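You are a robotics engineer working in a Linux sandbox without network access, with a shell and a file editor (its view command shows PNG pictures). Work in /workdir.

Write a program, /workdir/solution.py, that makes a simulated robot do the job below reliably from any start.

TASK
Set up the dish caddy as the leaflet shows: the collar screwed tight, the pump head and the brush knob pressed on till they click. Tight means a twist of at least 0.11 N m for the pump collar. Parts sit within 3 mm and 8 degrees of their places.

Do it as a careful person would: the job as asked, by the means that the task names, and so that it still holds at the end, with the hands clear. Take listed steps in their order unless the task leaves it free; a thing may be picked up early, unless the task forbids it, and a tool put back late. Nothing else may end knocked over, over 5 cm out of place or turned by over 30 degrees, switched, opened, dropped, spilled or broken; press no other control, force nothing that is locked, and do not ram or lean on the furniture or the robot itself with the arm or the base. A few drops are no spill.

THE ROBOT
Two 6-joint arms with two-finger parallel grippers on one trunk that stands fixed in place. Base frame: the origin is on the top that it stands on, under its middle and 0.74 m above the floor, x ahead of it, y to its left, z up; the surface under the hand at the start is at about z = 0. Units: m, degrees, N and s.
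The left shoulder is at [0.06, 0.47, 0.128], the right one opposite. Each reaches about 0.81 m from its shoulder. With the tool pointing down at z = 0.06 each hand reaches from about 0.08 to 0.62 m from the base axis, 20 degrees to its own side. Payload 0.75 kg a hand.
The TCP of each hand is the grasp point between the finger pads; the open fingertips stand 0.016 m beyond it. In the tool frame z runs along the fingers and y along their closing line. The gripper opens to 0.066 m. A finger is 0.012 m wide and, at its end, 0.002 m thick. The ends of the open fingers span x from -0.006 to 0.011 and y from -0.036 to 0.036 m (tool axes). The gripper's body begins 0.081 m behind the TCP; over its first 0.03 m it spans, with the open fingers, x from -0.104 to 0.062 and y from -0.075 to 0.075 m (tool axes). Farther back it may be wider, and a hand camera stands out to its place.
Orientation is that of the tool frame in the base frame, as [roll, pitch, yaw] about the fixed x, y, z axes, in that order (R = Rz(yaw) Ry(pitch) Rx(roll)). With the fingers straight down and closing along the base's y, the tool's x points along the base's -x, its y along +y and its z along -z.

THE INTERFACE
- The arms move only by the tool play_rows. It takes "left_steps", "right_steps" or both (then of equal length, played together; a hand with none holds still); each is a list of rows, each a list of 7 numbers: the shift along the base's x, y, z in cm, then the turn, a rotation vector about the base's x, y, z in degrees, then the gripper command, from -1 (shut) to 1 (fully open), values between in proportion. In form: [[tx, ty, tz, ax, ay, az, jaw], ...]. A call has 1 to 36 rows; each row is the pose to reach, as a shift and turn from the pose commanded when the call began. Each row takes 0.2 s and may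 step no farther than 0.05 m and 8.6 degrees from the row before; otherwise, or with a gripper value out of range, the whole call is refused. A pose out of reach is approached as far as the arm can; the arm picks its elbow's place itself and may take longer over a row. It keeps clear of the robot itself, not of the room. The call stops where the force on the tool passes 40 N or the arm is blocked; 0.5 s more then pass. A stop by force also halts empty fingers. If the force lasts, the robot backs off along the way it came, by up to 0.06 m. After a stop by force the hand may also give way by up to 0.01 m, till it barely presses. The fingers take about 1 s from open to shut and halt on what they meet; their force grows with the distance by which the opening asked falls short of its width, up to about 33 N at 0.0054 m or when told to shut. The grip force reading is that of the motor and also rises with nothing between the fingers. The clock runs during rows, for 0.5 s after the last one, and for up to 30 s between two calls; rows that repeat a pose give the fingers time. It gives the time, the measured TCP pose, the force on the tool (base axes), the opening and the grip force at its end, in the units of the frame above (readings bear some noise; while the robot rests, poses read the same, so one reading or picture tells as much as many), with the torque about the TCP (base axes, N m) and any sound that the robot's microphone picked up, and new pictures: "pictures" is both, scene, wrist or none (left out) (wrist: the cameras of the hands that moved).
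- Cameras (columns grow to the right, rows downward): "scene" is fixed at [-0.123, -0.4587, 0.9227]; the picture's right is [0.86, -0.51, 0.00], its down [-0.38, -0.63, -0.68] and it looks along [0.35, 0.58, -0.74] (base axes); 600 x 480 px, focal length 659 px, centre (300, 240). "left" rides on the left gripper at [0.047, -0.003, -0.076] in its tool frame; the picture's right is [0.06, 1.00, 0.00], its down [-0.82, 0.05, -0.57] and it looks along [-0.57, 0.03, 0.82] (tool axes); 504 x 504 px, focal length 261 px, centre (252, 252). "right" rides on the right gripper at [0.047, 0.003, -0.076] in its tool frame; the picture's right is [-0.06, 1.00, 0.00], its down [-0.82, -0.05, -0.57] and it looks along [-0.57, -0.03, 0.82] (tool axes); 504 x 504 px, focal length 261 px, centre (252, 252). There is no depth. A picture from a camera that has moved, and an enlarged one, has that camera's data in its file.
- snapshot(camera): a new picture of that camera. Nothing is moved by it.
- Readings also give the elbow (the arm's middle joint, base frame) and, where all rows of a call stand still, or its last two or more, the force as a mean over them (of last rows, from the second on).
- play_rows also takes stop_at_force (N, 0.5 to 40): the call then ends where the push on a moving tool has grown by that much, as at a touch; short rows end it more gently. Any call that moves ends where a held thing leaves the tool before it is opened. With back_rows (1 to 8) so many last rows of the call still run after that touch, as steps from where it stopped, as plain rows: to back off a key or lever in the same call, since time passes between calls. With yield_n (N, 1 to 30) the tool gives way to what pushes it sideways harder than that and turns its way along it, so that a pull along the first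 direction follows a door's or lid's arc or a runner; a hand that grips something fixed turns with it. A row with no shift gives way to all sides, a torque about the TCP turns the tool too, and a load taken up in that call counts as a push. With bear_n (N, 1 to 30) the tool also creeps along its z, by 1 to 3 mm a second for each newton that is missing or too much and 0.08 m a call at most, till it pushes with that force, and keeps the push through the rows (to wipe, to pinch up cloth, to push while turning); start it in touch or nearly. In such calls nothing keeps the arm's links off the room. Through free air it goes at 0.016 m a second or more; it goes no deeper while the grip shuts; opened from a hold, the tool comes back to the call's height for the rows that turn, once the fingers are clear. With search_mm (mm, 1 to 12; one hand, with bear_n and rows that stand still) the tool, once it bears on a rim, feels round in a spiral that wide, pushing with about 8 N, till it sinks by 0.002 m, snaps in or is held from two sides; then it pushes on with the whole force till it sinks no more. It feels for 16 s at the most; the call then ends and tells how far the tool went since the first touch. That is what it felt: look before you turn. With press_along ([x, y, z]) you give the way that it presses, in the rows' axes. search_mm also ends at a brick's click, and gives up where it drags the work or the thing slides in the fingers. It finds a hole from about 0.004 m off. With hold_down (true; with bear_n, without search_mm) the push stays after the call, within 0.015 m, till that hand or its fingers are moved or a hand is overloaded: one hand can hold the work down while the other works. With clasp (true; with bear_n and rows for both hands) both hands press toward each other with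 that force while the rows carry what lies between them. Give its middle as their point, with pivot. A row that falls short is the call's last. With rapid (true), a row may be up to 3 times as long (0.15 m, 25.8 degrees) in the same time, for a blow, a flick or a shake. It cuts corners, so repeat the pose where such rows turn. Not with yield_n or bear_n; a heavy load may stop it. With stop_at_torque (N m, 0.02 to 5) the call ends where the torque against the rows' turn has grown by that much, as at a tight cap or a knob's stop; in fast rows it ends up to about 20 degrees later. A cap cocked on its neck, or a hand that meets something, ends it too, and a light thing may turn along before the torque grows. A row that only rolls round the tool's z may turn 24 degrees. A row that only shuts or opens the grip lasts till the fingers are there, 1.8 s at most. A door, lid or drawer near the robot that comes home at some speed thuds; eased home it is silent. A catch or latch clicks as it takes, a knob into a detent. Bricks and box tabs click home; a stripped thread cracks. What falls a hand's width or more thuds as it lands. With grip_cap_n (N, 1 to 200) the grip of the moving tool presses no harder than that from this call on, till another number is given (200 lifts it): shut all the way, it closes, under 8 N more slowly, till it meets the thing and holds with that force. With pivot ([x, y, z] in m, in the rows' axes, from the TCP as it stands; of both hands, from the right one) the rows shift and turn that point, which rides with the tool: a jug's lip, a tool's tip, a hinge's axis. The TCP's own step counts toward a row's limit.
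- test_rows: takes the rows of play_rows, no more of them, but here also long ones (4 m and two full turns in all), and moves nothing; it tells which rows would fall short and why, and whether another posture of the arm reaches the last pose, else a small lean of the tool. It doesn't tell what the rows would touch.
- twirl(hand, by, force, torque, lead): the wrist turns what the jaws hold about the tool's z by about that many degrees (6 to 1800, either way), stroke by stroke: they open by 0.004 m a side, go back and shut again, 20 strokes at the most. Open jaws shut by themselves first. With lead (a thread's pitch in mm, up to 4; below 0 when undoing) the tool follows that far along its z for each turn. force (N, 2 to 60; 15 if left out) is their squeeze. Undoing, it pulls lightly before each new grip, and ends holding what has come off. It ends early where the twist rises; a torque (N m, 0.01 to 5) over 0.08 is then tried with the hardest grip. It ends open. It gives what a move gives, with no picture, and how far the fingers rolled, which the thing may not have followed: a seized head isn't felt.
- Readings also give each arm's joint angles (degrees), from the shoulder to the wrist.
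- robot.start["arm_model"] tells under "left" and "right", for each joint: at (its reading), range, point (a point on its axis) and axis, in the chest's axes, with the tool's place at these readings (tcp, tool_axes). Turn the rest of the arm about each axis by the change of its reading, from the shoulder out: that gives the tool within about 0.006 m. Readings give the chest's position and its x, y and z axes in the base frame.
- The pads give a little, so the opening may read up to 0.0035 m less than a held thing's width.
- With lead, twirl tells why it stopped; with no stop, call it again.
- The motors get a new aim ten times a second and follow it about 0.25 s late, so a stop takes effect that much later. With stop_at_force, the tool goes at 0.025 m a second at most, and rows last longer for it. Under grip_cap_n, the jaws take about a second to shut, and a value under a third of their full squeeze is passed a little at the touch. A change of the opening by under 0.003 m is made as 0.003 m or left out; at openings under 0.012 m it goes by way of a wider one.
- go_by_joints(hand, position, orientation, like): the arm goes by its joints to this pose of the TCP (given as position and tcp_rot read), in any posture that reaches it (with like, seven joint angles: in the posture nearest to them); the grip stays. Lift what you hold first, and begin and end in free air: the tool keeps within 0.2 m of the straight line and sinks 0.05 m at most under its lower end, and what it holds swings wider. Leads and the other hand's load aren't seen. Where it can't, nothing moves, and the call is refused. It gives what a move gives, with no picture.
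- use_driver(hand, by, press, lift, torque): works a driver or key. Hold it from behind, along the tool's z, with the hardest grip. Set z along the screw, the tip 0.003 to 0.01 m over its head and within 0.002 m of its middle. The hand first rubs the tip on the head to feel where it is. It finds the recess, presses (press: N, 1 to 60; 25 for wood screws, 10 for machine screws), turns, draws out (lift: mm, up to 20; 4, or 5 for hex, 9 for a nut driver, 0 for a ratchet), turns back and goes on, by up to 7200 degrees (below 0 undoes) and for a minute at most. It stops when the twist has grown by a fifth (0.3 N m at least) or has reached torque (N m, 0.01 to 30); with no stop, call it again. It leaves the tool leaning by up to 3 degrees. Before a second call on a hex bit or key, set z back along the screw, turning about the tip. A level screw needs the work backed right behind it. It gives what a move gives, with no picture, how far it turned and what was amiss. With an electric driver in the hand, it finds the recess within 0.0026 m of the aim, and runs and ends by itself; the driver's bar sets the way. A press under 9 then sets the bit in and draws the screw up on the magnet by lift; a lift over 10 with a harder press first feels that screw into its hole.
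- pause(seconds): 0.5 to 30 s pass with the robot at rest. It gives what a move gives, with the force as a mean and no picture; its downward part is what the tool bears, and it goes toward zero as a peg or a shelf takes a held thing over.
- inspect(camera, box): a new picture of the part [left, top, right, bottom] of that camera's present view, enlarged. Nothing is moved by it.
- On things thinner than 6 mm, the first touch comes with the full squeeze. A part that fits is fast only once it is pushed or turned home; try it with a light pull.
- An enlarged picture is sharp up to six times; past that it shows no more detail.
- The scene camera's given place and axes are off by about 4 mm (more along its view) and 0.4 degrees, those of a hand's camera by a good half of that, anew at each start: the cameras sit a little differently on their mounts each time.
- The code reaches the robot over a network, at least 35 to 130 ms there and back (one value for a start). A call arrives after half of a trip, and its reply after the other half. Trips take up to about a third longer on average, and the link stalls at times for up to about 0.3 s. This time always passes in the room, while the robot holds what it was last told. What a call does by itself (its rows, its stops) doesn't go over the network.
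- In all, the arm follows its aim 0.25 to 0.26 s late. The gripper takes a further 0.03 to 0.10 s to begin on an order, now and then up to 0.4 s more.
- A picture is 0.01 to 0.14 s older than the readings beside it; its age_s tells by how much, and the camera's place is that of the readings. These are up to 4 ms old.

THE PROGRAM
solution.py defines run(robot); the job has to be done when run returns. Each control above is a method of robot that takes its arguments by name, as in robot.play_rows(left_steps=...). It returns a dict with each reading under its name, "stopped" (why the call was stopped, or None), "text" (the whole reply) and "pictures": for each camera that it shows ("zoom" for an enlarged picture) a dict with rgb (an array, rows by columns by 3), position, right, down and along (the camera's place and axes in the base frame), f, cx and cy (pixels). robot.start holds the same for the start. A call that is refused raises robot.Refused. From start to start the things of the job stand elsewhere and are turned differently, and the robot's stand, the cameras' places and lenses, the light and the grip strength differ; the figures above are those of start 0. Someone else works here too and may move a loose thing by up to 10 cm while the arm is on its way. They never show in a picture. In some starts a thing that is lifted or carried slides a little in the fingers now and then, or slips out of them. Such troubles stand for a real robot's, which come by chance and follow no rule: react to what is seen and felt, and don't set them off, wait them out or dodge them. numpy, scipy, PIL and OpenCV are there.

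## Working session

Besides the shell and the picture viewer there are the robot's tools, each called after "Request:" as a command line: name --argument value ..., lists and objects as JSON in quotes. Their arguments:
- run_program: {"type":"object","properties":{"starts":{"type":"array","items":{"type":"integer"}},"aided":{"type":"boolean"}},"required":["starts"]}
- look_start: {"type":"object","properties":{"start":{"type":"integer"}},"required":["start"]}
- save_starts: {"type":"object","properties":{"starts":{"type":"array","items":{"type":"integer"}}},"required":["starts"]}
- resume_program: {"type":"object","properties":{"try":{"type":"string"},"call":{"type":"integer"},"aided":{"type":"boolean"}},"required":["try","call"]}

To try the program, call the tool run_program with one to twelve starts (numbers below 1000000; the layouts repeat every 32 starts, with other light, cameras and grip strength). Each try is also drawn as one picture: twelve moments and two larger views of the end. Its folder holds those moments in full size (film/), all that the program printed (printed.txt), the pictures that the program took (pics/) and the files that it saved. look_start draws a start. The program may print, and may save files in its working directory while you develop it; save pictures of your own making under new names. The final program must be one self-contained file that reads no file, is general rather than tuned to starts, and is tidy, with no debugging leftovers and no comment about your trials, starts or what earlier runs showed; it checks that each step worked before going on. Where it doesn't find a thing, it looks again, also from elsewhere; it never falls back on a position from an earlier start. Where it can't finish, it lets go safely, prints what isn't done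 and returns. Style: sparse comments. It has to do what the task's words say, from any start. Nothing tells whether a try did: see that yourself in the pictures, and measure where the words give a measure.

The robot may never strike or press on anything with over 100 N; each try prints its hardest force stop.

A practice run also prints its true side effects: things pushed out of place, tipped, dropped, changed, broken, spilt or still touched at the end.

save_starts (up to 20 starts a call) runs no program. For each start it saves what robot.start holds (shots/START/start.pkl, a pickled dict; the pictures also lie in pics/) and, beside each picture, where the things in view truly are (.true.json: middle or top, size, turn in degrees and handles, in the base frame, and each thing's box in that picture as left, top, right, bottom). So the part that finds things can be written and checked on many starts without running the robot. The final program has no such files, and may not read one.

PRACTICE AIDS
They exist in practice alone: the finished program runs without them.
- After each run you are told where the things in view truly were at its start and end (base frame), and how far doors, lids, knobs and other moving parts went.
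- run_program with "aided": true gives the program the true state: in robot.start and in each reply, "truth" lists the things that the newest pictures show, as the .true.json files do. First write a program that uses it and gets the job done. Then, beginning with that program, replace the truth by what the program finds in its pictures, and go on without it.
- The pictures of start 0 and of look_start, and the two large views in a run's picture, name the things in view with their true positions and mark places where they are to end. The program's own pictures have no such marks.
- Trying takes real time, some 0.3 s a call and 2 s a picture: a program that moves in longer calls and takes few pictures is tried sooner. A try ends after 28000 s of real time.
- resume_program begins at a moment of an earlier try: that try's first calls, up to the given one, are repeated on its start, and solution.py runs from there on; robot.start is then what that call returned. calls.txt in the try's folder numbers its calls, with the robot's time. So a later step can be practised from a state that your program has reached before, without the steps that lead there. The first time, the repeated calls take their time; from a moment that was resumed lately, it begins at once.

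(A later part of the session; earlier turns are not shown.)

```bash
cd /workdir && cat src/f_plan.py src/g_scene.py
```

```text
from e_detect import *  #dev
from b_arm import *  #dev


# ---------------------------------------------------------------- planning

BODY = np.array([[[-32, -75, -105], [30, 75, -72]], [[-112, -22, -135], [-60, 22, -85]],
                 [[-60, -22, -135], [-30, 22, -98]], [[30, -12, -95], [62, 12, -70]],
                 [[-32, -32, -240], [32, 32, -100]]]) * MM
FINGER = np.array([[-72, -22, 24, 26], [-45, -28, 28, 26], [-15, -16, 17, 15.5], [16.5, -3, 9.5, 2.2]]) * MM
PAD = np.array([2.0, 0, 11.5]) * MM
STRIP, CLUTTER = (-0.1, 0.6), 0.105  # beside this strip of y stand other jobs' things, up to that height


def box_distance(*beyond):
    beyond = np.stack(beyond)
    return np.linalg.norm(np.maximum(beyond, 0), axis=0) + np.minimum(beyond.max(axis=0), 0)


def gripper_distance(points, opening, fingers=True):
    x, y, z = points[..., 0], np.abs(points[..., 1]), points[..., 2]
    distances = [box_distance(np.maximum(a[0] - x, x - b[0]), y - b[1], np.maximum(a[2] - z, z - b[2]))
                 for a, b in BODY]
    if fingers:
        back, front, thick = (np.interp(z, FINGER[:, 0], FINGER[:, k]) for k in (1, 2, 3))
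        y = y - opening / 2
        distances.append(box_distance(np.maximum(back - x, x - front), np.maximum(-y, y - thick),
                                      np.maximum(FINGER[0, 0] - z, z - FINGER[-1, 0])))
    return np.min(distances, axis=0)


def gripper_corners(opening):
    corners = [corner for box in BODY for corner in itertools.product(*box.T)]
    return np.array(corners + [(x, side * (opening / 2 + thick), z) for z, back, front, thick in FINGER
                               for x in (back, front) for side in (1, -1)])


def carry(poses, points):
    return points @ np.swapaxes(poses[:, :3, :3], 1, 2) + poses[:, None, :3, 3]


def clearance(poses, opening, obstacles, held=None, tips=1):
    """The gap around the gripper, and what it holds, at each tool pose; at the fingertips it counts tips times."""

    def worth(points):
        return np.interp(points[..., 2], (-0.06, -0.005), (1, tips))

    corners = gripper_corners(opening)
    if held:
        corners = np.vstack([corners, apply(held.T, held.shape.skin)])
    weights, over_table = worth(corners), np.interp(corners[:, 2], (-0.06, -0.005), (2, 8))
    corners, inverses = carry(poses, corners), np.linalg.inv(poses)
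    gap = np.full(len(poses), 1.0)
    for thing in obstacles:
        T = thing.world()
        if np.linalg.norm(poses[:, :2, 3] - T[:2, 3], axis=1).min() < 0.22 + thing.shape.radius:
            skin = carry(inverses, apply(T, thing.shape.skin))
            gap = np.min([gap, (thing.shape.distance(apply(inv(T), corners)) * weights).min(axis=1),
                          (gripper_distance(skin, opening) * worth(skin)).min(axis=1)], axis=0)
            if held:
                gap = np.minimum(gap, held.shape.distance(apply(inv(held.T), skin)).min(axis=1))
    body = corners[:, :8 * len(BODY)]
    outside = np.maximum(np.minimum(body[..., 1] - STRIP[0], STRIP[1] - body[..., 1]), body[..., 2] - CLUTTER)
    return np.min([gap, (corners[..., 2] * over_table).min(axis=1), outside.min(axis=1).clip(0.004)], axis=0)


def fixture(position, *lofts):
    frame = Frame(pose(position))
    frame.shape = Shape(*lofts, step=5)
    return frame


def robot_fixtures(arms):
    """The robot's own body, with the margin that the arms keep from it."""
    trunk = fixture((0, 0, 0), Loft(ring(0, 62), ring(55, 62), ring(75, 35)),
                    Loft(ring(60, 100), ring(115, 97), ring(160, 80), ring(250, 65), ring(400, 40), at=(-90, 0)))
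    base = Loft(ring(0, 100), ring(22, 100), *(ring(z, 92) for z in range(25, 186, 20)))
    return [trunk] + [fixture((*arm.shoulder[:2], 0), base) for arm in arms]


def leaflet_fixture(foot, y):
    """A card that stands like a tent, with its near foot at that x."""
    return fixture((foot + 0.0965, y, 0), Loft(*(ring(z, 1, 96.5 - 0.36 * z, 220) for z in range(0, 266, 22))))


def grasp_pose(tip, yaw, lean, pad=PAD):
    """The tool in a part's frame, with the fingertips at that height on its axis."""
    height = tip + FINGER[-1, 0] - pad[2] + 4 * MM * abs(np.sin(lean))
    return pose((0, 0, height), yaw=yaw) @ pose(rotation=turn((0, -lean, 0))) @ DOWN @ pose(-pad)


def lowest(arm, T):
    points = gripper_corners(arm.opening)
    if arm.held:
        points = np.vstack([points, apply(arm.held.T, arm.held.shape.skin)])
    return apply(T, points)[:, 2].min()


def lifted(arm, T, level):
    """Joints for this pose raised to a level, drawn in or leant where the arm is too short."""
    T = up(T, max(level - lowest(arm, T), 0))
    out = unit((T[:3, 3] - arm.shoulder) * (1, 1, 0))
    for inward, lean in sorted(itertools.product(np.arange(0, 0.2, 0.01), np.arange(0, 31, 5) * DEG),
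                               key=lambda option: option[0] + 0.15 * option[1]):
        q = arm.joints(pose(T[:3, 3] - out * inward, turn(np.cross(out, (0, 0, lean))) @ T[:3, :3]))
        if arm.allows(q):
            return q
    return None


def route(arm, target, obstacles, floor):
    """Stations in joint space on the lowest clear way to the target."""
    goal, best = arm.joints(target), (-np.inf, None)
    if not arm.allows(goal):
        raise Trouble("out of reach")
    for level in np.arange(floor, 0.33, 0.02):
        rise, fall = lifted(arm, arm.tool(arm.q), level), lifted(arm, target, level)
        if rise is None or fall is None:
            continue
        shares = np.linspace(0, 1, int(arm.length(rise, fall) / 0.015) + 2)
        poses = np.array([arm.tool(rise + (fall - rise) * share) for share in shares])
        gap = clearance(poses, arm.opening, obstacles, arm.held).min()
        if gap > best[0]:
            best = gap, (rise, fall, goal)
        if gap > 0.02:
            break
    if best[0] < 0.003:
        raise Trouble("no clear way")
    return best[1]


def posture_costs(arm, stages, obstacles):
    """How poor each option is, given as stages of (tool poses, opening) that it passes through."""
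    cost = np.zeros(len(stages[0][0]))
    for poses, opening in stages:
        q = arm.joints(poses)
        room = np.nan_to_num(np.minimum(q - arm.LOW, arm.HIGH - q).min(axis=1))
        fine = (room > 2 * DEG) & np.isfinite(cost)
        gap = np.zeros(len(poses))
        if fine.any():
            gap[fine] = clearance(poses[fine], opening, obstacles, tips=6)
        worst = 3 * np.exp(-room.clip(0) / (8 * DEG)) + 6 * np.exp(-gap.clip(0) / 0.008)
        cost = np.where(gap > 0, np.maximum(cost, worst), np.inf)
    return cost + 0.15 * np.abs(np.nan_to_num(q[:, 5]))
from f_plan import *  #dev


# ------------------------------------------------------------------- scene

WORK_AREA = (0.24, 0.2), (0.3, 0.4)
SURVEY = ((-10, 0.16, 0.3, -10), (-20, 0.19, 0.36, 0), (-40, 0.16, 0.3, -10),
          (-60, 0.39, 0.3, -10), (-60, 0.43, 0.3, 10), (-80, 0.35, 0.3, -10))
SECOND_SURVEY = ((-75, 0.3, 0.22, 0, 90), (-70, 0.45, 0.2, 10, -90), (-55, 0.47, 0.2, 20, 90),
                 (-45, 0.4, 0.22, 0, 150), (-25, 0.33, 0.22, 0, -120), (0, 0.28, 0.22, 0, 100))
HAND_PLAY = spread(0.8, 0.8, 0.2, 0.2)
ON_TABLE = spread(2, 0.3, 0.05, 2)
ON_SEAT = spread(0.3, 0.15, 0.4, 0.4)
LOOSE = spread(1.5, 1.5, 1.5, 1.5)
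IN_HAND = np.array([0.3 * MM, 0.3 * MM, 0.1 * MM, 0.4 * DEG, DEG, 1.5 * DEG])
SLIDING = IN_HAND * (10, 2, 25, 2, 4, 1.5)
DOUBTFUL, CONVINCING = 0.3, 0.45
STRETCHED = 21 * DEG


def levelled(T):
    return pose((*T[:2, 3], 0), yaw=yaw_of(T))


def find_leaflet(views, side):
    """A leaflet shows as a long step from the table's grey up to white."""
    cell, span = 0.002, 210
    cells = grid((0.5, 0.25 * side), (0.1, 0.32), cell, 0.0)
    rises, counts = 0.0, 0.5
    for view in views:
        pixels = view.pixels(cells)
        seen = view.shows(pixels) & (np.linalg.norm(cells - view.camera.world()[:3, 3], axis=2) < view.range)
        light, both = view.colours(pixels)[..., 2], seen[:, 4:] & seen[:, :-4]
        rises = rises + np.clip(light[:, 4:] - light[:, :-4], -0.1, 0.35) * (light[:, :-4] > -0.6) * both
        counts = counts + both
    score = ndimage.uniform_filter1d(rises / counts, span, axis=0)[span // 2:-span // 2]
    row = score.max(axis=1).argmax()
    column = np.argmax(score[row] > 0.7 * score[row].max())
    return [leaflet_fixture(*cells[row + span // 2, column + 3, :2])] if score.max() > 0.03 else []


class Scene:
    """Where the things are, as far as the pictures have shown."""

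    def __init__(self, robot):
        self.left, self.right = self.arms = Arm(robot, "left"), Arm(robot, "right")
        self.fixtures = robot_fixtures(self.arms)
        self.things = {}
        self.robot = robot  #dev

    def obstacles(self, *but):
        return self.fixtures + [thing for thing in self.things.values() if not set(but) & set(thing.chain())]

    def picture(self, arm):
        arm.play([arm.aim], pictures="wrist")
        return View(arm.reply["pictures"][arm.side], Frame(arm.mount, arm.hand), arm.width)

    def go(self, arm, target, floor=0.15):
        if arm.q[2] < STRETCHED and not arm.held and arm.hand.world()[2, 3] > 0.2:
            arm.fold()
        stations = route(arm, target, self.obstacles(arm.held), floor)
        arm.hand.T = np.eye(4)
        arm.travel(*stations)

    def view_from(self, arm, target):
        self.go(arm, target, 0.17)
        return self.picture(arm)

    def station(self, arm, bearing, radius, height, lean, roll=0):
        """A tool pose by its bearing from the shoulder; the right arm's is mirrored."""
        above = pose(arm.shoulder * (1, 1, 0), yaw=bearing * DEG * np.sign(arm.shoulder[1]))
        return above @ pose((radius, 0, height), turn((0, -lean * DEG, 0))) @ DOWN @ pose(yaw=roll * DEG)

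    def overhead(self, arm, point, height, roll):
        """A pose over the point, or as near to that as reach and the obstacles allow."""
        x, y = point[:2] - arm.shoulder[:2]
        for inward in np.arange(0, 0.2, 0.02):
            T = self.station(arm, np.arctan2(y, x) / DEG * np.sign(arm.shoulder[1]), np.hypot(x, y) - inward,
                             height, 150 * inward, roll)
            if arm.allows(arm.joints(T)) and clearance(T[None], OPEN, self.obstacles(arm.held), arm.held)[0] > 0.025:
                return T
        raise Trouble("no place to look from")

    def plumb(self, arm, place):
        """A pose with the camera straight over a place, so that heights don't shift what it shows there."""
        poses = np.array([pose((*place, 0.24), turn((0, 0, yaw * DEG)) @ turn((0, lean * DEG, 0))) @ DOWN
                          @ pose(-arm.mount[:3, 3]) for yaw in range(0, 360, 15) for lean in (14, 24)])
        cost = posture_costs(arm, [(poses, OPEN)], self.obstacles())
        return poses[np.argmin(cost + np.nan_to_num(np.abs(arm.joints(poses) - arm.q).max(axis=1)) / 2)]

    def park(self, arm):
        if not arm.parked:
            self.go(arm, self.station(arm, 0, 0.27, 0.3, 0), 0.27)
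            arm.parked = True

    def measure_mount(self, arm):
        pictures = []
        for opening in (0.012, 0.035, OPEN):
            arm.grip(opening, pictures="wrist")
            pictures.append((arm.reply["pictures"][arm.side], arm.width))
        arm.mount = find_mount(pictures, inv(arm.links(arm.q)[-1]) @ placement(pictures[-1][0]))

    def candidates(self, name, views, centre, half):
        """Supposed places of a thing with their marks, the best first."""
        stencil, found, known = STANDING[name], [], self.things.get(name)
        riders = [thing for thing in self.things.values() if known in thing.chain()[1:]]
        others = [thing for thing in self.things.values() if known not in thing.chain()]
        for view in views:
            for T in stencil.search(view, centre, half):
                thing = Thing(name, T)
                load = [Thing(rider.name, inv(known.world()) @ rider.world(), thing) for rider in riders]
                mark, seen = judge(view, thing, stencil, others + load)
                found.append((mark * min(1.0, 0.25 + seen), thing, view))
        return sorted(found, key=lambda entry: -entry[0])

    def sightings(self, view, things):
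        found = []
        for thing in things:
            edges = visible_edges(view, thing, self.things.values())
            edges = edges[~view.dazzled(view.pixels(apply(thing.world(), edges[:, :3])))]
            if len(edges) > 8:
                found.append((view, thing, edges))
        return found

    def anchor(self, view, thing):
        """Set a view's hand so that the thing shows where it is known to be."""
        hand = view.camera.parent
        for mark, seen, _ in self.candidates(thing.name, [view], thing.T[:2, 3], (0.06, 0.06)):
            spin = wrap(yaw_of(seen.T) - yaw_of(thing.T), 2 * np.pi / (thing.part.symmetry or 360))
            if mark > 0.2 and abs(spin) < 20 * DEG:
                shown = seen.T @ pose(yaw=yaw_of(thing.T) + spin - yaw_of(seen.T))
                hand.T = inv(hand.parent.world()) @ thing.T @ inv(shown) @ hand.world()
                match, = refine(self.sightings(view, [thing]), {hand: (hand.T, spread(10, 10, 3, 3))}, (6, 4, 3, 2))
                if match.support() > 0.5 * len(match.weight) > 30:
                    return match
        hand.T = np.eye(4)
        return None

    def priors(self, arm, views, things):
        priors = {arm: (np.zeros(18), arm.ERROR_SPREAD)}
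        priors.update({view.camera.parent: (np.eye(4), HAND_PLAY / 2) for view in views})
        priors.update({thing: (levelled(thing.T), spread(30, 0.01, 0.01, 10)) for thing in things})
        return priors

    def gauge(self, arm, views, thing, free=()):
        """Calibrate the arm on a thing, as seen in these views."""
        used, matches = [], []
        for view in views:
            match = self.anchor(view, thing)
            if match:
                used.append(view)
                matches.append(match)
                solve(matches, self.priors(arm, used, free), 30, 2)
                solve(matches, self.priors(arm, used, free), 1.5, 2)
        dev_note("gauged", len(used), "of", len(views))  #dev
        if len(used) < 2:
            arm.error = np.zeros(18)
            raise Trouble(f"the {thing.name} doesn't show well enough")

    def survey(self, stations):
        arm, self.things = self.left, {}
        self.park(self.right)
        self.go(arm, self.station(arm, *SURVEY[0]), 0.27)
        self.measure_mount(arm)
        views = [self.view_from(arm, self.station(arm, *place)) for place in stations]
        found = self.candidates("caddy", views, *WORK_AREA)
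        if not found:
            raise Trouble("the caddy isn't in sight")
        _, caddy, first = found[0]
        caddy.T, self.things["caddy"] = levelled(caddy.T), caddy
        views.sort(key=lambda view: view is not first)
        views += [self.view_from(arm, self.overhead(arm, caddy.T[:3, 3], height, roll))
                  for height, roll in ((0.22, -120), (0.19, 100))]
        self.gauge(arm, views, caddy, [caddy])
        self.identify([name for name in PARTS if name not in ("caddy", "pump")], views, *WORK_AREA)
        standing = [thing for thing in self.things.values() if not thing.parent]
        sightings = [entry for view in views for entry in self.sightings(view, standing)]
        refine(sightings, self.priors(arm, views, standing), (5, 4, 3, 2, 2))
        self.fixtures = robot_fixtures(self.arms) + find_leaflet(views, 1) + find_leaflet(views, -1)

    def identify(self, names, views, centre, half):
        """Give each name the place that most views agree on, and no place to two things."""
        ranked, wanted = [], set(names)
        for name in names:
            for mark, thing, _ in self.candidates(name, views, centre, half)[:5]:
                marks = [(mark, 1.0)] + [self.opinion(view, thing) for view in views if
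                                         np.linalg.norm(view.camera.world()[:3, 3] - thing.T[:3, 3]) < view.range]
                marks, seen = np.array(marks).T
                ranked.append(((mark + marks @ seen / seen.sum()) / 2, thing))
        for mark, thing in sorted(ranked, key=lambda entry: -entry[0]):
            taken = any(other.shape.distance(apply(inv(other.world()), thing.T[:3, 3] + (0, 0, 0.01))) < 0.012
                        for other in self.things.values() if other.chain()[-1] in self.standing(wanted))
            if thing.name in wanted and not taken and mark > DOUBTFUL:
                wanted.remove(thing.name)
                self.enter(thing)
                dev_note("found", thing.name, round(100 * mark), thing.T[:2, 3] / MM)  #dev
        return not wanted

    def standing(self, but=()):
        return [thing for thing in self.things.values() if not thing.parent and thing.name not in but]

    def enter(self, found):
        thing = self.things.setdefault(found.name, found)
        thing.attach(None)
        period = 2 * np.pi / (thing.part.symmetry or 360)
        thing.T = levelled(found.T) @ pose(yaw=period * round((yaw_of(thing.T) - yaw_of(found.T)) / period))
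        if thing.name == "holder" and "pump" not in self.things:
            self.things["pump"] = Thing("pump", IN_HOLDER, thing)

    def opinion(self, view, thing):
        trial, known = Thing(thing.name, thing.T), self.things.get(thing.name)
        others = [other for other in self.things.values() if known not in other.chain()]
        mark, seen = judge(view, trial, STANDING[thing.name], others)
        if thing.name in ("holder", "brush") and "pump" not in self.things:
            pump, shown = judge(view, Thing("pump", trial.T @ IN_HOLDER), STANDING["pump"], [trial])
            if shown:
                mark += (pump - 0.3) * (0.6 if thing.name == "holder" else -0.6)
        return mark, seen

    def find(self, name):
        """Look for a thing round its last place, then all over the table."""
        arm, views = self.left, []
        if name in self.things:
            place = self.things[name].world()[:3, 3]
            for roll in (-90, 90):
                views.append(self.view_from(arm, self.overhead(arm, place, 0.19 + 0.1 * bool(arm.held), roll)))
            if self.identify([name], views, place[:2], (0.13, 0.13)):
                return
        for stations in (SURVEY, SECOND_SURVEY):
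            views += [self.view_from(arm, self.station(arm, *place)) for place in stations]
            if self.identify([name], views, *WORK_AREA):
                return
        raise Trouble(f"the {name} isn't in sight")

    def belief(self, thing):
        """The pose that a thing is expected in, and how far it may be from that."""
        if thing.home is not None:
            return thing.home, ON_SEAT if isinstance(thing.parent, Thing) else IN_HAND
        if thing.parent or tilt_of(thing.T) > 3 * DEG:
            return thing.T, LOOSE
        return levelled(thing.T), ON_TABLE

    def look(self, arm):
        """Take a picture and fit the hand and the things in it; returns the view and the things' marks."""
        view = self.picture(arm)
        if arm.has_lost_hold():
            raise Trouble(f"the {arm.held.name} slipped out")
        if arm.held:
            arm.held.squeeze(arm.width)
        return view, self.fit(arm, view)

    def fit(self, arm, view):
        near = [thing for thing in self.things.values()
                if np.linalg.norm(thing.world()[:2, 3] - arm.hand.world()[:2, 3]) < 0.18]
        sightings = self.sightings(view, near)
        before = {thing: thing.T for _, thing, _ in sightings}
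        priors = {arm.hand: (np.eye(4), HAND_PLAY), **{thing: self.belief(thing) for thing in before}}
        refine(sightings, priors, (8, 6, 4, 3))
        sightings = self.sightings(view, before)
        matches = refine(sightings, priors, (2, 2))
        marks = {thing: match.support() / edges[:, 6].sum() for match, (_, thing, edges) in zip(matches, sightings)}
        for thing, T in before.items():
            if marks.get(thing, 0) < DOUBTFUL:
                thing.T = T
        dev_look(self, arm, view, marks)  #dev
        return marks

    def refit(self, view, thing, starts, freedom=2 * LOOSE):
        """Fit a thing and its riders from each of these poses in its parent; keep the best and return its mark."""
        thing.T, tried = starts[0], []
        sightings = self.sightings(view, [other for other in self.things.values() if thing in other.chain()])
        if not sightings:
            return 0.0
        for T in starts:
            thing.T = T
            matches = refine(sightings, {thing: (T, freedom)}, (6, 4, 2))
            mark = sum(match.support() for match in matches) / sum(edges[:, 6].sum() for *_, edges in sightings)
            tried.append((mark - 0.05 * bool(tried), thing.T))
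        mark, T = max(tried, key=lambda entry: entry[0])
        thing.T = T if mark > DOUBTFUL else starts[0]
        return mark
```

```bash
cd /workdir && sed -n 1,330p src/h_job.py
```

```text
from g_scene import *  #dev


# --------------------------------------------------------------------- job

class Step:
    """One step of the leaflet; lengths in mm.

    The part goes to seat (x, z) on its base and passes a rim at each of the heights in gates;
    below the height inside it is safe to let go. It is gripped across width with the
    fingertips at height tip, at one of yaws and within leans, and the grip may read less by give.
    A loose part has room to lie off centre on its seat.
    """

    def __init__(self, name, base, seat, gates, inside, tip, width, force,
                 yaws=range(0, 360, 15), leans=(-36, 36), give=4, clicks=False, loose=False):
        self.name, self.base, self.seat = name, base, pose((seat[0] * MM, 0, seat[1] * MM))
        self.gates, self.inside = np.array(gates) * MM, inside * MM
        self.tip, self.width, self.give, self.force = tip * MM, width * MM, give * MM, force
        self.yaws, self.leans = np.array(yaws) * DEG, np.arange(leans[0], leans[1] + 1, 6) * DEG
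        self.clicks, self.loose = clicks, loose
        self.wide, self.ajar = min(self.width + 0.024, OPEN), self.width + 0.007
        self.hover = SHAPES[name].height - self.tip + 0.03


STEPS = (
    Step("bottle", "caddy", (-64, 6), [28], 10, 50, 50, 33, (0, 90, 180, 270)),
    Step("pump", "bottle", (0, 13), [90], 8, 95, 12, 25, leans=(-24, 24)),
    Step("collar", "pump", (0, 86), [34, 10], 4, 3, 32.5, 25, leans=(-18, 18)),
    Step("head", "pump", (0, 110.5), [10], 7.5, 3, 21, 60, (70, 90, 110, 250, 270, 290), (-18, 18), clicks=True),
    Step("cup", "caddy", (4, 20), [14], 6, 16, 54, 15, leans=(-24, 24)),
    Step("brush", "cup", (0, 3), [23], 10, 25, 44, 20, leans=(-24, 24), loose=True),
    Step("knob", "brush", (0, 36.5), [9], 6, 5, 34, 60, leans=(-18, 18), clicks=True),
    Step("basket", "caddy", (68, 6), [28], 12, 32, 38, 15, (90, 270)),
    Step("sponge", "basket", (0, 3), [43], 15, 52, 28, 6, (90, 270), (-12, 30), give=20, loose=True),
)
STEP_OF = {step.name: step for step in STEPS}
LEANS = np.arange(-36, 37, 6) * DEG
NUDGES = np.array([(0, 0), (0, 0), (1.3, 0), (-1.3, 0), (0, 1.3), (0, -1.3), (2.5, 0), (-2.5, 0)]) * MM
PITCH, THREAD = 3.3 * MM, 730 * DEG
FIRM, TIGHT = 0.17, 0.27  # readings in N m, which include the wrist's own friction
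EASY, ATTEMPTS = 3.5, 7


def on_seat(seat, T):
    """The seat's pose, turned about its axis as T is."""
    return seat @ pose(yaw=yaw_of(inv(seat) @ T))


def family_mark(marks, root):
    """How well a thing showed, going by the better half of itself and all that it carries."""
    found = sorted(mark for thing, mark in marks.items() if root in thing.chain()) or [0.0]
    return np.mean(found[len(found) // 2:])


def spun(thing, T):
    """The poses that a part may have rolled to unseen: the head's body is round, but its spout isn't."""
    spins = (0, -5, 5, -10, 10, -15, 15, -20, 20, -26, 26) if thing.name == "head" else (0,)
    return [T @ pose(yaw=spin * DEG) for spin in spins]


class Seat(Frame):
    """Where a part is to go: on a base, or on the table."""

    def __init__(self, T, base=None, gates=(0.0,), inside=0.0035):
        super().__init__(T, base)
        self.gates, self.inside = gates, inside


class Plan:
    """A grasp in the part's frame, and the opening and the turn of the part on its seat that go with it."""

    def __init__(self, cost, grasp, opening, spin):
        self.cost, self.grasp, self.opening, self.spin = cost, grasp, opening, spin


class Job(Scene):

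    def __init__(self, robot):
        super().__init__(robot)
        self.done, self.mishaps, self.turned = [], [], 0.0

    def seat(self, step):
        base, T = self.things[step.base], step.seat
        if step.name == "head":
            T = T @ pose(yaw=yaw_of(self.things["caddy"].world()) - yaw_of(base.world()))
        return Seat(T, base, step.gates, step.inside)

    def lift_for(self, thing):
        if not thing.parent:
            return 0.015
        return thing.parent.world()[2, 3] + thing.parent.shape.height - thing.world()[2, 3] + 0.008

    def aversion(self, poses):
        """A cost on tool poses like those in which something has gone wrong."""
        return sum(2 * np.exp(-np.sum(((poses - T) * (3, 3, 3, 15)) ** 2, axis=(1, 2))) for T in self.mishaps)

    def plan(self, arm, step, seat):
        thing, obstacles = self.things[step.name], self.obstacles(self.things[step.name])
        leans = step.leans if seat.parent else LEANS
        grasps = np.array([grasp_pose(step.tip, yaw, lean) for yaw in step.yaws for lean in leans])
        taking, giving = thing.world() @ grasps, seat.world() @ grasps
        openings = step.wide, step.ajar + 2 * MM
        takes = np.array([posture_costs(arm, [(back(taking, share * step.hover), opening) for share in (0, 0.5, 1)]
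                                        + [(up(taking, self.lift_for(thing)), step.width)], obstacles)
                          for opening in openings]) + [[0], [1.5]]
        give = posture_costs(arm, [(giving, step.ajar), (back(giving, step.hover), step.ajar),
                                   (up(giving, seat.gates[0] + 0.026), step.width)], obstacles)
        shape = len(step.yaws), len(leans)
        take, give = takes.min(axis=0) + self.aversion(taking), give + self.aversion(giving)
        cost = take.reshape(shape)[:, None] + give.reshape(shape) + ((leans - leans.mean()) / (24 * DEG)) ** 2
        turns = step.yaws[:, None] - step.yaws
        if thing.part.symmetry:
            cost[np.abs(wrap(turns, 2 * np.pi / thing.part.symmetry)) > DEG] = np.inf
        i, j, k = np.unravel_index(cost.argmin(), cost.shape)
        best = i * shape[1] + k
        plan = Plan(cost.min(), grasps[best], openings[takes[:, best].argmin()], -turns[i, j])
        plan.info = np.round([cost.min(), step.yaws[i] / DEG, step.yaws[j] / DEG, leans[k] / DEG], 1)  #dev
        return plan

    def spots(self, arm, thing):
        """Free places on the table that this arm and the left one reach well, the nearest first."""
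        cells = grid((0.26, 0.22), (0.14, 0.26), 0.02, 0.0).reshape(-1, 3)
        room = np.min([other.shape.distance(apply(inv(other.world()), cells + (0, 0, 0.01)))
                       for other in self.obstacles(thing)], axis=0) - thing.shape.radius
        reaches = np.array([np.hypot(*(cells - each.shoulder)[:, :2].T) for each in (arm, self.left)])
        cost = (np.linalg.norm(cells - thing.world()[:3, 3], axis=1) - 3 * room.clip(max=0.06)
                + 4 * (reaches - 0.48).clip(0).sum(axis=0) + 4 * (0.25 - reaches[1]).clip(0))
        cost[room < 0.02], spots = np.inf, []
        while len(spots) < 4 and np.isfinite(cost.min()):
            cell = cells[cost.argmin()]
            cost[np.linalg.norm(cells - cell, axis=1) < 0.06] = np.inf
            spots.append(cell)
        return spots

    def relays(self, step):
        """Ways to set the part down nearer first, each as (cost, arm, seat)."""
        thing = self.things[step.name]
        for arm in self.arms:
            for spot in self.spots(arm, thing):
                bearing = np.arctan2(*(spot - self.left.shoulder)[1::-1])
                for yaw in (0, 45, 90, 135) if thing.part.symmetry == 2 else (0, 180):
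                    seat = Seat(pose(spot, yaw=bearing + yaw * DEG))
                    first = self.plan(arm, step, seat)
                    if np.isfinite(first.cost):
                        place, thing.T = thing.T, seat.T @ pose(yaw=first.spin)
                        second = self.plan(self.left, step, self.seat(step))
                        thing.T = place
                        yield first.cost / 2 + second.cost + (2 if arm is self.right else 1), arm, seat

    def bring_nearer(self, step):
        thing, direct = self.things[step.name], self.plan(self.left, step, self.seat(step))
        if direct.cost < EASY or thing.parent:
            return
        cost, arm, seat = min(self.relays(step), key=lambda relay: relay[0], default=(np.inf, None, None))
        dev_note("relay?", direct.cost, cost, arm and arm.side, seat and seat.T[:2, 3] / MM)  #dev
        if cost >= direct.cost:
            return
        if arm is self.right:
            self.park(self.left)
            self.prepare(arm, thing)
        self.put(arm, step, seat, self.pick(arm, step, seat))
        self.release(arm, step, seat)
        if arm is self.right:
            self.park(arm)

    def prepare(self, arm, thing):
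        """Calibrate the second arm on the thing that it is to fetch."""
        if arm.mount is None:
            self.measure_mount(arm)
        arm.error = np.zeros(18)
        self.gauge(arm, [self.view_from(arm, self.overhead(arm, thing.T[:3, 3], 0.17, roll))
                         for roll in (-100, 0, 100)], thing)

    def sight(self, arm, thing):
        """Look at a thing, and at what it stands on; returns whether that is still where it was."""
        view, marks = self.look(arm)
        root = thing.chain()[-1]
        if family_mark(marks, root) > CONVINCING + 0.1:
            return view, True
        was = root.T
        if self.identify([root.name], [view], was[:2, 3], (0.12, 0.12)):
            if family_mark(self.fit(arm, view), root) > CONVINCING:
                return view, np.linalg.norm(root.T[:3, 3] - was[:3, 3]) < 0.012
        root.T = was
        self.search_for(root.name)
        return view, False

    def search_for(self, name):
        self.park(self.right)
        self.find(name)

    def take_hold(self, arm, step, seat):
        thing = self.things[step.name]
        for _ in range(3):
            plan = self.plan(arm, step, seat)
            dev_note("plan", step.name, plan.info)  #dev
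            if not np.isfinite(plan.cost):
                raise Trouble("there is no way to grip it")
            arm.opening = plan.opening
            self.go(arm, back(thing.world() @ plan.grasp, step.hover), 0.08)
            if self.sight(arm, thing)[1]:
                break
            if arm is self.right:
                raise Trouble("it has been moved")
        else:
            raise Trouble("it doesn't show clearly")
        target = thing.world() @ plan.grasp
        arm.move(back(target, step.hover - 0.02), within=1.5 * MM)
        arm.move(target, within=MM)
        self.close(arm, step)
        thing.attach(arm.hand)
        arm.held, arm.hold = thing, step.width - step.give - MM
        thing.grip(pose((0, -self.grip_offset(thing, plan), 0)) @ thing.T, PAD)
        self.look(arm)
        dev_note("in hand", untwist(plan.grasp @ thing.T) / spread(1, 1, 1, 1))  #dev
        return plan.spin

    def pick(self, arm, step, seat):
        lift = self.lift_for(self.things[step.name])
        spin = self.take_hold(arm, step, seat)
        arm.retreat(up(arm.hand.world(), lift))
        return spin

    @staticmethod
    def close(arm, step):
        arm.relax()
        arm.grip(0, grip_cap_n=step.force)
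        arm.grip(0)
        dev_note("gripped", arm.width / MM, arm.reply[arm.side + "_grasp_force"])  #dev
        if not -step.give < arm.width - step.width < 0.003:
            raise Trouble("the grip missed it")

    @staticmethod
    def grip_offset(thing, plan):
        """How far the gripped point was off the middle between the fingers."""
        return apply(thing.T, apply(plan.grasp, PAD))[1]

    def check_spin(self, thing, view):
        if thing.name == "head":
            was = thing.T
            self.refit(view, thing, spun(thing, was), IN_HAND)
            T = on_seat(was, thing.T)
            thing.grip(on_seat(thing.home, T), PAD)
            thing.T = T
            dev_note("spin", yaw_of(inv(was) @ T) / DEG)  #dev

    def check_slide(self, arm, view):
        """Find the held part again, wherever it has slid to between the fingers."""
        self.check_spin(arm.held, view)
        thing, was = arm.held, arm.held.T
        down = unit(-arm.hand.world()[2, :3] * (1, 0, 1))
        fits = [(self.refit(view, thing, [was], IN_HAND) + 0.1, thing.home)]
        for drops, swings in (((0, -5, 5), (0, -8, 8)), (range(0, 37, 6), (0, -16, 16, -28, 28, -40, 40))):
            for drop, swing in itertools.product(drops, swings):
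                slid = pose(PAD + down * drop * MM, turn((0, swing * DEG, 0))) @ pose(-PAD) @ was
                mark = self.refit(view, thing, [shifted(slid, (x * MM, 0, 0)) for x in (0, -4, 4)], SLIDING)
                fits.append((mark * (mark > CONVINCING - 0.1), thing.T))
            mark, T = max(fits, key=lambda fit: fit[0])
            if mark > CONVINCING + 0.1:
                break
        thing.grip(T, PAD)
        if T is fits[0][1]:
            thing.T = was
        else:
            self.check_spin(thing, view)
        dev_note("slide", round(100 * fits[0][0] - 10), round(100 * mark), untwist(inv(pose(PAD)) @ thing.T @ inv(was) @ pose(PAD)) / spread(1, 1, 1, 1))  #dev

    def over(self, arm, seat, height, nudge=(0, 0)):
        """The tool pose that has the held part this far above the seat, and nudged along the hand's x and y."""
        thing = arm.held
        spin = yaw_of(inv(seat.world()) @ thing.world())
        if thing.part.symmetry:
            spin -= wrap(spin, 2 * np.pi / thing.part.symmetry)
        T = seat.world() @ pose((0, 0, height), yaw=spin) @ inv(thing.T)
        return shifted(T, T[:3, :2] @ nudge * (1, 1, 0))

    def height_over(self, arm, seat):
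        return (inv(seat.world()) @ arm.held.world())[2, 3]

    def line_up(self, arm, seat, height, nudge):
        for _ in range(4):
            target, foot = self.over(arm, seat, height, nudge), arm.held.T[:3, 3]
            arm.move(target, within=0.6 * MM, point=foot)
            self.look(arm)
            off = arm.miss(self.over(arm, seat, height, nudge), arm.held.T[:3, 3])
            dev_note("offer", height / MM, off / MM)  #dev
            if np.hypot(*off[:2]) < 0.9 * MM:
                return

    def lower(self, arm, seat, gate, end, nudge):
        """Feel the way down through a gate; returns the height that the part has come to."""
        aim = reached = self.height_over(arm, seat)
        while aim > (end if end > 0 else -0.009) and not arm.clicked:
            lag = reached - aim
            if lag > (0.002 if reached < 0.002 else 0.004):
                break
            free = lag < 0.002 and aim < gate - 0.002
            aim = max(aim - 0.01, end) if free and aim > end + 0.003 else min(aim - 0.003, gate - 0.001)
            arm.follow(arm.line(self.over(arm, seat, aim, nudge), 0.006))
            reached = self.height_over(arm, seat)
            dev_note("down", aim / MM, arm.miss(self.over(arm, seat, aim), arm.held.T[:3, 3]) / MM, np.array(arm.reply[arm.side + "_force"]))  #dev
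        return reached

    def put(self, arm, step, seat, spin):
        """Carry the held part over its seat and let it down until it rests there."""
        thing, top = arm.held, seat.gates[0]
        for _ in range(3):
            self.go(arm, seat.world() @ pose((0, 0, top + 0.024), yaw=spin) @ inv(thing.T), 0.03)
            view, in_place = self.sight(arm, seat.parent) if seat.parent else (self.look(arm)[0], True)
            if in_place:
                break
        else:
            raise Trouble(f"the {seat.parent.name} doesn't show clearly")
        self.check_slide(arm, view)
        for nudge in NUDGES:
            resting = self.over(arm, seat, 0.0)
            if seat.parent and clearance(resting[None], arm.width, self.obstacles(thing))[0] < -MM:
                raise Trouble("it has slid in the fingers")
            for gate, end in zip(seat.gates, [*(np.array(seat.gates[1:]) + 0.006), 0.0]):
                self.line_up(arm, seat, gate + 0.004, nudge)
                reached = self.lower(arm, seat, gate, end, nudge)
                if reached > end + 0.0035:
                    break
            self.check_slide(arm, self.look(arm)[0])
            dev_note("rests at", reached / MM, self.height_over(arm, seat) / MM)  #dev
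            if arm.clicked or max(reached, self.height_over(arm, seat) - MM) < seat.inside:
                return
            arm.retreat(up(arm.hand.world(), top + 0.006 - self.height_over(arm, seat)))
        raise Trouble("it doesn't go in")
```

```bash
cd /workdir && sed -n 330,620p src/h_job.py; cat dev/hooks.py
```

```text
        raise Trouble("it doesn't go in")

    def press(self, arm, target, deepest):
        """Push straight down past a pose until the part under the hand clicks."""
        nudge = np.zeros(3)
        for depth in np.arange(0.004, deepest, 0.002):
            if arm.clicked or arm.push > 32:
                break
            arm.follow(arm.line(shifted(target, nudge - (0, 0, depth)), 0.006))
            nudge[:2] -= 0.6 * arm.miss(target)[:2]
            dev_note("press", depth / MM, arm.miss(target) / MM, np.array(arm.reply[arm.side + "_force"]))  #dev

    def press_on_top(self, arm, thing):
        """Press a part home with the shut fingertips."""
        grasps = np.array([grasp_pose(thing.shape.height, yaw * DEG, 0) for yaw in range(0, 360, 30)])
        poses = thing.world() @ grasps
        cost = posture_costs(arm, [(poses, 0.0), (up(poses, 0.03), 0.0)], self.obstacles(thing))
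        arm.opening = 0.03
        self.go(arm, up(poses[cost.argmin()], 0.03), 0.03)
        if not self.sight(arm, thing)[1]:
            raise Trouble("the caddy has been moved")
        target = thing.world() @ grasps[cost.argmin()]
        arm.grip(0.002, grip_cap_n=200)
        arm.move(up(target, 0.005), within=0.8 * MM)
        self.press(arm, target, 0.018)
        arm.retreat(up(target, 0.04))
        arm.grip(0.03)

    def release(self, arm, step, seat):
        thing = arm.held
        arm.relax()
        thing.attach(seat.parent)
        thing.T = on_seat(seat.T, thing.T) if seat.parent else levelled(thing.T)
        arm.held = None
        self.withdraw(arm, step)

    def withdraw(self, arm, step):
        """Open as wide as there is room for, and draw back with the part midway between the fingers."""
        thing, here = self.things[step.name], arm.hand.world()
        openings = np.linspace(step.ajar, min(step.width + 0.032, OPEN), 7)
        gaps = np.array([clearance(np.array([here, back(here, step.hover / 2)]), opening,
                                   self.obstacles(thing)).min() for opening in openings])
        arm.grip(openings[gaps >= min(gaps[0] - 0.5 * MM, 0.003)].max(), grip_cap_n=200)
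        aside = apply(inv(arm.hand.world()) @ thing.world(), np.array([0, 0, step.tip]))[1]
        dev_note("opened", arm.width / MM, "aside", aside / MM)  #dev
        centred = arm.hand.world() @ pose((0, aside, 0))
        if abs(aside) > 0.25 * (arm.opening - step.width):
            arm.retreat(centred)
        arm.retreat(back(centred, step.hover))

    def centre(self, arm, step):
        """Bring the held part, with a loose one that it is fixed on, to the middle of its seat."""
        base = self.things[step.base]
        base.T = base.home = on_seat(STEP_OF[base.name].seat, base.T)
        self.line_up(arm, Seat(base.T @ self.seat(step).T, base.parent), 0.5 * MM, (0, 0))

    @staticmethod
    def is_loose(thing):
        return thing.name in STEP_OF and STEP_OF[thing.name].loose

    def settle(self, view, thing):
        """Fit a part within the play that its seat gives it; returns its mark."""
        if not self.is_loose(thing):
            return self.refit(view, thing, spun(thing, thing.home), spread(0.5, 0.3, 0.7, 1.5))
        middle = on_seat(STEP_OF[thing.name].seat, thing.home)
        starts = [middle @ pose((x * MM, y * MM, 0)) for x in (0, -2, 2) for y in (0, -2, 2)]
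        mark = self.refit(view, thing, starts, spread(1.2, 0.3, 0.5, 2))
        thing.home = up(levelled(thing.T), middle[2, 3])
        return mark

    def sits(self, arm, thing, home):
        """Whether a new picture shows the thing down on its seat rather than above it."""
        thing.T = thing.home = home
        view = self.look(arm)[0]
        if self.is_loose(thing.parent):
            self.settle(view, thing.parent)
        raised = self.refit(view, thing, [up(home, z * MM) for z in (5, 10, 16, 28)], spread(0.4, 1.5, 0.8, 1.5))
        higher = thing.T
        seated = self.settle(view, thing)
        dev_note("sits?", thing.name, round(100 * seated), round(100 * raised), round((higher - home)[2, 3] / MM), untwist(inv(home) @ thing.T) / spread(1, 1, 1, 1))  #dev
        if (higher - home)[2, 3] < 0.0045:
            seated = max(seated, raised)
        if arm.clicked or seated > max(CONVINCING - 0.05, raised - 0.15):
            thing.T = thing.home = on_seat(thing.home, thing.T)
            return True
        thing.T, thing.home = higher if raised > CONVINCING else home, None
        return False

    def confirm(self, arm, thing, home):
        if self.sits(arm, thing, home):
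            return
        height = max(0.17, (thing.parent.world() @ home)[2, 3] + 0.1)
        for roll in (-90, 90):
            self.go(arm, self.overhead(arm, thing.parent.world()[:3, 3], height, roll))
            if self.sits(arm, thing, home):
                return
        raise Trouble("it doesn't sit right")

    def wrench(self, arm, roll, sink=0.0):
        """The tool pose that grips the collar with the wrist rolled to that angle."""
        place = (self.things["pump"].world() @ STEP_OF["collar"].seat)[:3, 3]
        T = pose(place - (0, 0, sink)) @ grasp_pose(-0.004, 0, 0, PAD * (0, 1, 1))
        return T @ pose(yaw=roll - arm.joints(T @ inv(arm.hand.T))[5])

    def roll(self, arm, end, sink=0.0):
        rolls = np.linspace(arm.q[5], end, int(abs(end - arm.q[5]) / (6 * DEG)) + 2)[1:]
        arm.follow([arm.joints(self.wrench(arm, roll, sink) @ inv(arm.hand.T)) for roll in rolls])

    def sweep(self, arm, opening):
        """The longest run of wrist angles that is free round the collar."""
        rolls = np.arange(-156, 157, 12) * DEG
        poses = np.array([self.wrench(arm, roll) for roll in rolls])
        clear = clearance(poses, opening, self.obstacles(self.things["collar"], self.things["pump"])) > 0.003
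        runs, _ = ndimage.label(clear & arm.allows(arm.joints(poses)))
        rolls = rolls[runs == np.bincount(runs, runs > 0).argmax()]
        if len(rolls) < 4 or not runs.any():
            raise Trouble("there is no room to turn it")
        return rolls[0], rolls[-1]

    def stroke(self, arm, first, last):
        """Turn the gripped collar on, in small steps near the thread's end; returns whether it is tight."""
        roll, firm = first, 0
        while roll < last or firm:
            by = 3 * DEG if firm else 6 * DEG if self.turned > THREAD - 75 * DEG else 24 * DEG
            roll, self.turned = roll + by, self.turned + by
            self.roll(arm, roll, MM + PITCH * (roll - first) / (2 * np.pi))
            dev_note("turn", round(self.turned / DEG), round(100 * arm.twist), arm.push, arm.miss(self.wrench(arm, roll)) / MM)  #dev
            firm = firm + 1 if arm.twist > FIRM else 0
            if arm.twist > TIGHT or firm > 3:
                return True
        return False

    def screw(self, arm, step):
        collar, opening = self.things["collar"], step.width + 0.012
        first, last = self.sweep(arm, opening)
        arm.opening = opening
        self.go(arm, back(self.wrench(arm, first), 0.05), 0.03)
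        while self.turned < 2 * THREAD:
            if not self.sight(arm, collar)[1]:
                raise Trouble("the caddy has been moved")
            arm.move(self.wrench(arm, first), within=0.6 * MM)
            self.close(arm, step)
            tight = self.stroke(arm, first, last - 12 * DEG)
            arm.grip(opening, grip_cap_n=200)
            collar.T = collar.home = up(step.seat, -PITCH * min(self.turned, THREAD) / (2 * np.pi))
            if tight:
                arm.retreat(back(arm.hand.world(), 0.05))
                return self.confirm(arm, collar, up(step.seat, -PITCH * THREAD / (2 * np.pi)))
            self.roll(arm, first)
        raise Trouble("it doesn't come tight")

    def misfit(self, step):
        """How far a seated part is off its place, as a share of what is allowed."""
        thing = self.things[step.name]
        T = inv(self.things["caddy"].world()) @ thing.world()
        if step.name == "head":
            return abs(yaw_of(T)) / (8 * DEG)
        if step.loose or self.is_loose(thing.parent):
            return np.hypot(T[0, 3] - STEP_OF[thing.chain()[-2].name].seat[0, 3], T[1, 3]) / (3 * MM)
        return 0.0

    def insert(self, arm, step):
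        self.bring_nearer(step)
        seat = self.seat(step)
        self.put(arm, step, seat, self.pick(arm, step, seat))
        if step.clicks:
            self.press(arm, self.over(arm, seat, 0.0), 0.013)
        if step.loose or (arm.clicked and self.is_loose(seat.parent)):
            self.centre(arm, step)
        self.release(arm, step, seat)

    def adjust(self, arm, step):
        thing = self.things[step.name]
        self.take_hold(arm, step, Seat(thing.T, thing.parent))
        self.centre(arm, step)
        self.release(arm, step, self.seat(step))
        self.confirm(arm, thing, thing.T)

    def do(self, step, adjustments):
        arm = self.left
        if step.name not in self.things:
            self.find("holder" if step.name == "pump" else step.name)
        thing = self.things[step.name]
        if not arm.clicked and (thing.home is None or thing.parent is not self.things[step.base]):
            self.insert(arm, step)
        if thing.home is None:
            self.confirm(arm, thing, thing.T)
        if step.name == "collar":
            self.screw(arm, step)
        if step.clicks and not arm.clicked:
            self.press_on_top(arm, thing)
            self.confirm(arm, thing, thing.home)
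            if not arm.clicked:
                raise Trouble("it doesn't click")
        for limit in (0.45, 0.55, 0.7)[:adjustments]:
            if step.name == "sponge":
                self.go(arm, self.plumb(arm, thing.world()[:2, 3]))
                self.settle(self.look(arm)[0], thing)
            dev_note("misfit", step.name, round(100 * self.misfit(step)))  #dev
            if self.misfit(step) < limit:
                break
            self.adjust(arm, step)

    def set_aside(self, arm, step, choice):
        thing = arm.held
        arm.retreat(up(arm.hand.world(), 0.01))
        seats = [Seat(pose(spot, yaw=yaw_of(thing.world()))) for spot in self.spots(arm, thing)]
        if thing.name == "pump":
            seats = [Seat(IN_HOLDER, self.things["holder"], [0.038])]
        if not seats:
            raise Trouble("there is no place to set it down")
        seat = seats[choice % len(seats)]
        self.put(arm, step, seat, yaw_of(inv(seat.world()) @ thing.world()))
        self.release(arm, step, seat)

    def let_go(self, arm, step):
        """Get the hand empty and clear after a trouble."""
        for choice in range(5):
            try:
                if arm.held:
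                    arm.grip(0)
                if arm.has_lost_hold():
                    self.lose(arm)
                if arm.held and np.linalg.norm((arm.held.world() - self.seat(step).world())[:3, 3]) < step.inside:
                    return self.release(arm, step, self.seat(step))
                if arm.held and choice < 3:
                    return self.set_aside(arm, step, choice)
                if arm.held:
                    arm.touch_down()
                    self.lose(arm)
                if arm.opening == 0:
                    arm.grip(arm.width + 0.007, grip_cap_n=200)
                return arm.retreat(back(arm.hand.world(), 0.03))
            except Trouble as trouble:
                print(f"letting go: {trouble}")

    @staticmethod
    def lose(arm):
        thing, arm.held = arm.held, None
        thing.attach(None)
        thing.T = levelled(thing.T)

    def carry_out(self, step):
        self.left.clicked = False
        for attempt in range(ATTEMPTS):
            try:
                self.park(self.right)
                return self.do(step, ATTEMPTS - 1 - attempt)
            except Trouble as trouble:
                print(f"{step.name}: {trouble}")
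            for arm in self.arms:
                if not arm.parked:
                    self.mishaps.append(arm.hand.world())
                    self.let_go(arm, step)
        raise Trouble(f"the {step.name} could not be fitted")

    def work(self):
        try:
            self.survey(SURVEY)
        except Trouble as trouble:
            print(f"looking round: {trouble}")
            self.survey(SECOND_SURVEY + SURVEY)
        dev_survey(self)  #dev
        for step in STEPS:
            self.carry_out(step)
            self.done.append(step.name)


def run(robot):
    robot = dev_wrap(robot)  #dev
    job = Job(robot)
    DEV_JOB.append(job)  #dev
    try:
        job.work()
    except Trouble as trouble:
        print("Stopped:", trouble)
    for arm in job.arms:
        with contextlib.suppress(Trouble):
            job.park(arm)
    missing = [step.name for step in STEPS if step.name not in job.done or job.misfit(step) > 1]
    print("Not done: " + ", ".join(missing) if missing else "The caddy is set up.")
    dev_save(job)  #dev
import pickle, time, traceback
np.set_printoptions(precision=1, suppress=True, linewidth=200)
import builtins
def print(*a):
    if isinstance(a[0], str) and (': ' in a[0] or a[0].startswith(('Stopped', 'The caddy'))): builtins.print(DEV['n'], *[str(x)[:110] for x in a])
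    with open('dev.txt', 'a') as f: builtins.print(*a, file=f)
DEV = dict(calls=[], looks=[], n=0, states={})
DEV_JOB = []
TRUE_NAME = {'stoneware caddy':'caddy','amber soap bottle':'bottle','soap pump':'pump','drip cup':'cup','pot brush':'brush','sponge basket':'basket','dry orange sponge':'sponge','pump collar':'collar','pump head':'head','brush knob':'knob','wooden pump holder':'holder'}
def dev_strip(r):
    r = dict(r)
    r['pictures'] = {k: {a: b for a, b in p.items() if a != 'rgb'} for k, p in r.get('pictures', {}).items()}
    return r
class DevRobot:
    def __init__(s, robot):
        s.r, s.start, s.Refused = robot, robot.start, robot.Refused
        DEV['calls'].append(('start', {}, dev_strip(robot.start)))
    def __getattr__(s, name):
        def call(**kw):
            if DEV_JOB: DEV['states'][DEV['n']] = dev_state(DEV_JOB[0])
            DEV['n'] += 1
            r = getattr(s.r, name)(**kw)
            DEV['calls'].append((name, kw, dev_strip(r)))
            if r.get('stopped'): print(DEV['n'], 'STOPPED', r['stopped'][:200])
            for k in r:
                if 'sound' in k or 'heard' in k: print(DEV['n'], 'SOUND', k, r[k])
            return r
        return call
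def dev_wrap(robot): return DevRobot(robot)
def dev_note(*a): print(DEV['n'], *[round(x, 1) if isinstance(x, float) else x for x in a if x is not None])
def dev_sound(arm): return None
def dev_truth(reply):
    out = {}
    for t in reply.get('truth', []):
        if t['name'] in TRUE_NAME: out[TRUE_NAME[t['name']]] = t
    return out
def dev_look(job, arm, view, marks):
    tr = dev_truth(arm.reply)
    DEV['looks'].append(dict(n=DEV['n'], side=arm.side, cam=view.camera.world(), mount=arm.mount, hand=arm.hand.world(), res=arm.hand.T, width=arm.width, held=arm.held and arm.held.name, things={n: t.world() for n, t in job.things.items()}, marks={t.name: m for t, m in marks.items()}, truth=tr, q=arm.q, error=arm.error))
    o = ''
    if arm.held and arm.held.name in tr and 'caddy' in tr and job.things['caddy'] in marks and arm.held.name != 'head':
        h, c = arm.held, job.things['caddy']
        est = apply(h.world(), np.array([0, 0, tr[h.name]['size'][2] / 2])) - c.world()[:3, 3]
        o = f"held err {(est - tr[h.name]['centre'] + (*tr['caddy']['centre'][:2], 0)) / MM} tilt {tilt_of(h.world()) / DEG:.1f}/{tr[h.name]['tilt']}"
    print(DEV['n'], 'look', ' '.join(f'{t.name}:{m:.2f}' for t, m in marks.items()), untwist(arm.hand.T) / spread(1, 1, 1, 1), o)
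def dev_survey(job):
    tr = dev_truth(job.robot.start)
    print('error', job.left.error / np.r_[[DEG] * 6, spread(1, 1, 1, 1), spread(1, 1, 1, 1)], 'cpu', round(time.process_time()))
    print('leaflets', [f.T[:2, 3] / MM for f in job.fixtures[3:]])
    print(' '.join(f"{n}{(t.world()[:2, 3] - tr[n]['centre'][:2]) / MM}" for n, t in job.things.items() if n in tr))
def dev_save(job):
    DEV['states'][DEV['n']] = dev_state(job)
    print('cpu', round(time.process_time()), 'calls', DEV['n'], 'time', job.left.reply['time_s'])
    pickle.dump(DEV, open('log.pkl', 'wb'))
def dev_finish(job, arm, step):
    pass

def dev_state(job):
    def pn(t): return None if t.parent is None else getattr(t.parent, 'name', 'hand')
    arms = [dict(error=a.error, sag=a.sag, aim=a.aim, opening=a.opening, mount=a.mount, res=a.hand.T, held=a.held and a.held.name, hold=a.hold) for a in job.arms]
    return dict(arms=arms, things={n: (t.T, pn(t)) for n, t in job.things.items()}, homes={n: t.home for n, t in job.things.items()}, extra=dict(done=list(job.done), turned=job.turned, mishaps=list(job.mishaps)), fix=[f.T for f in job.fixtures])
def dev_restore(robot):
    import base64
    start, st, n = pickle.loads(base64.b64decode(RESUME))
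    robot = dev_wrap(robot); now = robot.start; robot.start = {**start, **now}; DEV['n'] = n
    job = Job(robot); DEV_JOB.append(job)
    job.things = {n: Thing(n, T) for n, (T, p) in st['things'].items()}
    for n, (T, p) in st['things'].items(): job.things[n].parent = job.things.get(p)
    for k, v in st['extra'].items(): setattr(job, k, v)
    job.fixtures += [leaflet_fixture(T[0, 3] - .0965, T[1, 3]) for T in st['fix'][3:]]
    for n, h in st.get('homes', {}).items(): job.things[n].home = h
    for a, d in zip(job.arms, st['arms']):
        a.error, a.sag, a.aim, a.opening, a.mount, a.hand.T = (d[k] for k in ('error', 'sag', 'aim', 'opening', 'mount', 'res'))
        a.held = job.things.get(d['held']); a.hold = d.get('hold'); a.read(robot.start)
        if a.held: a.held.grip(a.held.T, PAD)
    return job
def brief(r, names):
    tr = dev_truth(r)
    return ' '.join(f"{n}:{np.array(tr[n]['centre']) * 1e3},{tr[n]['yaw']:.0f},t{tr[n]['tilt']}" for n in names if n in tr)
```

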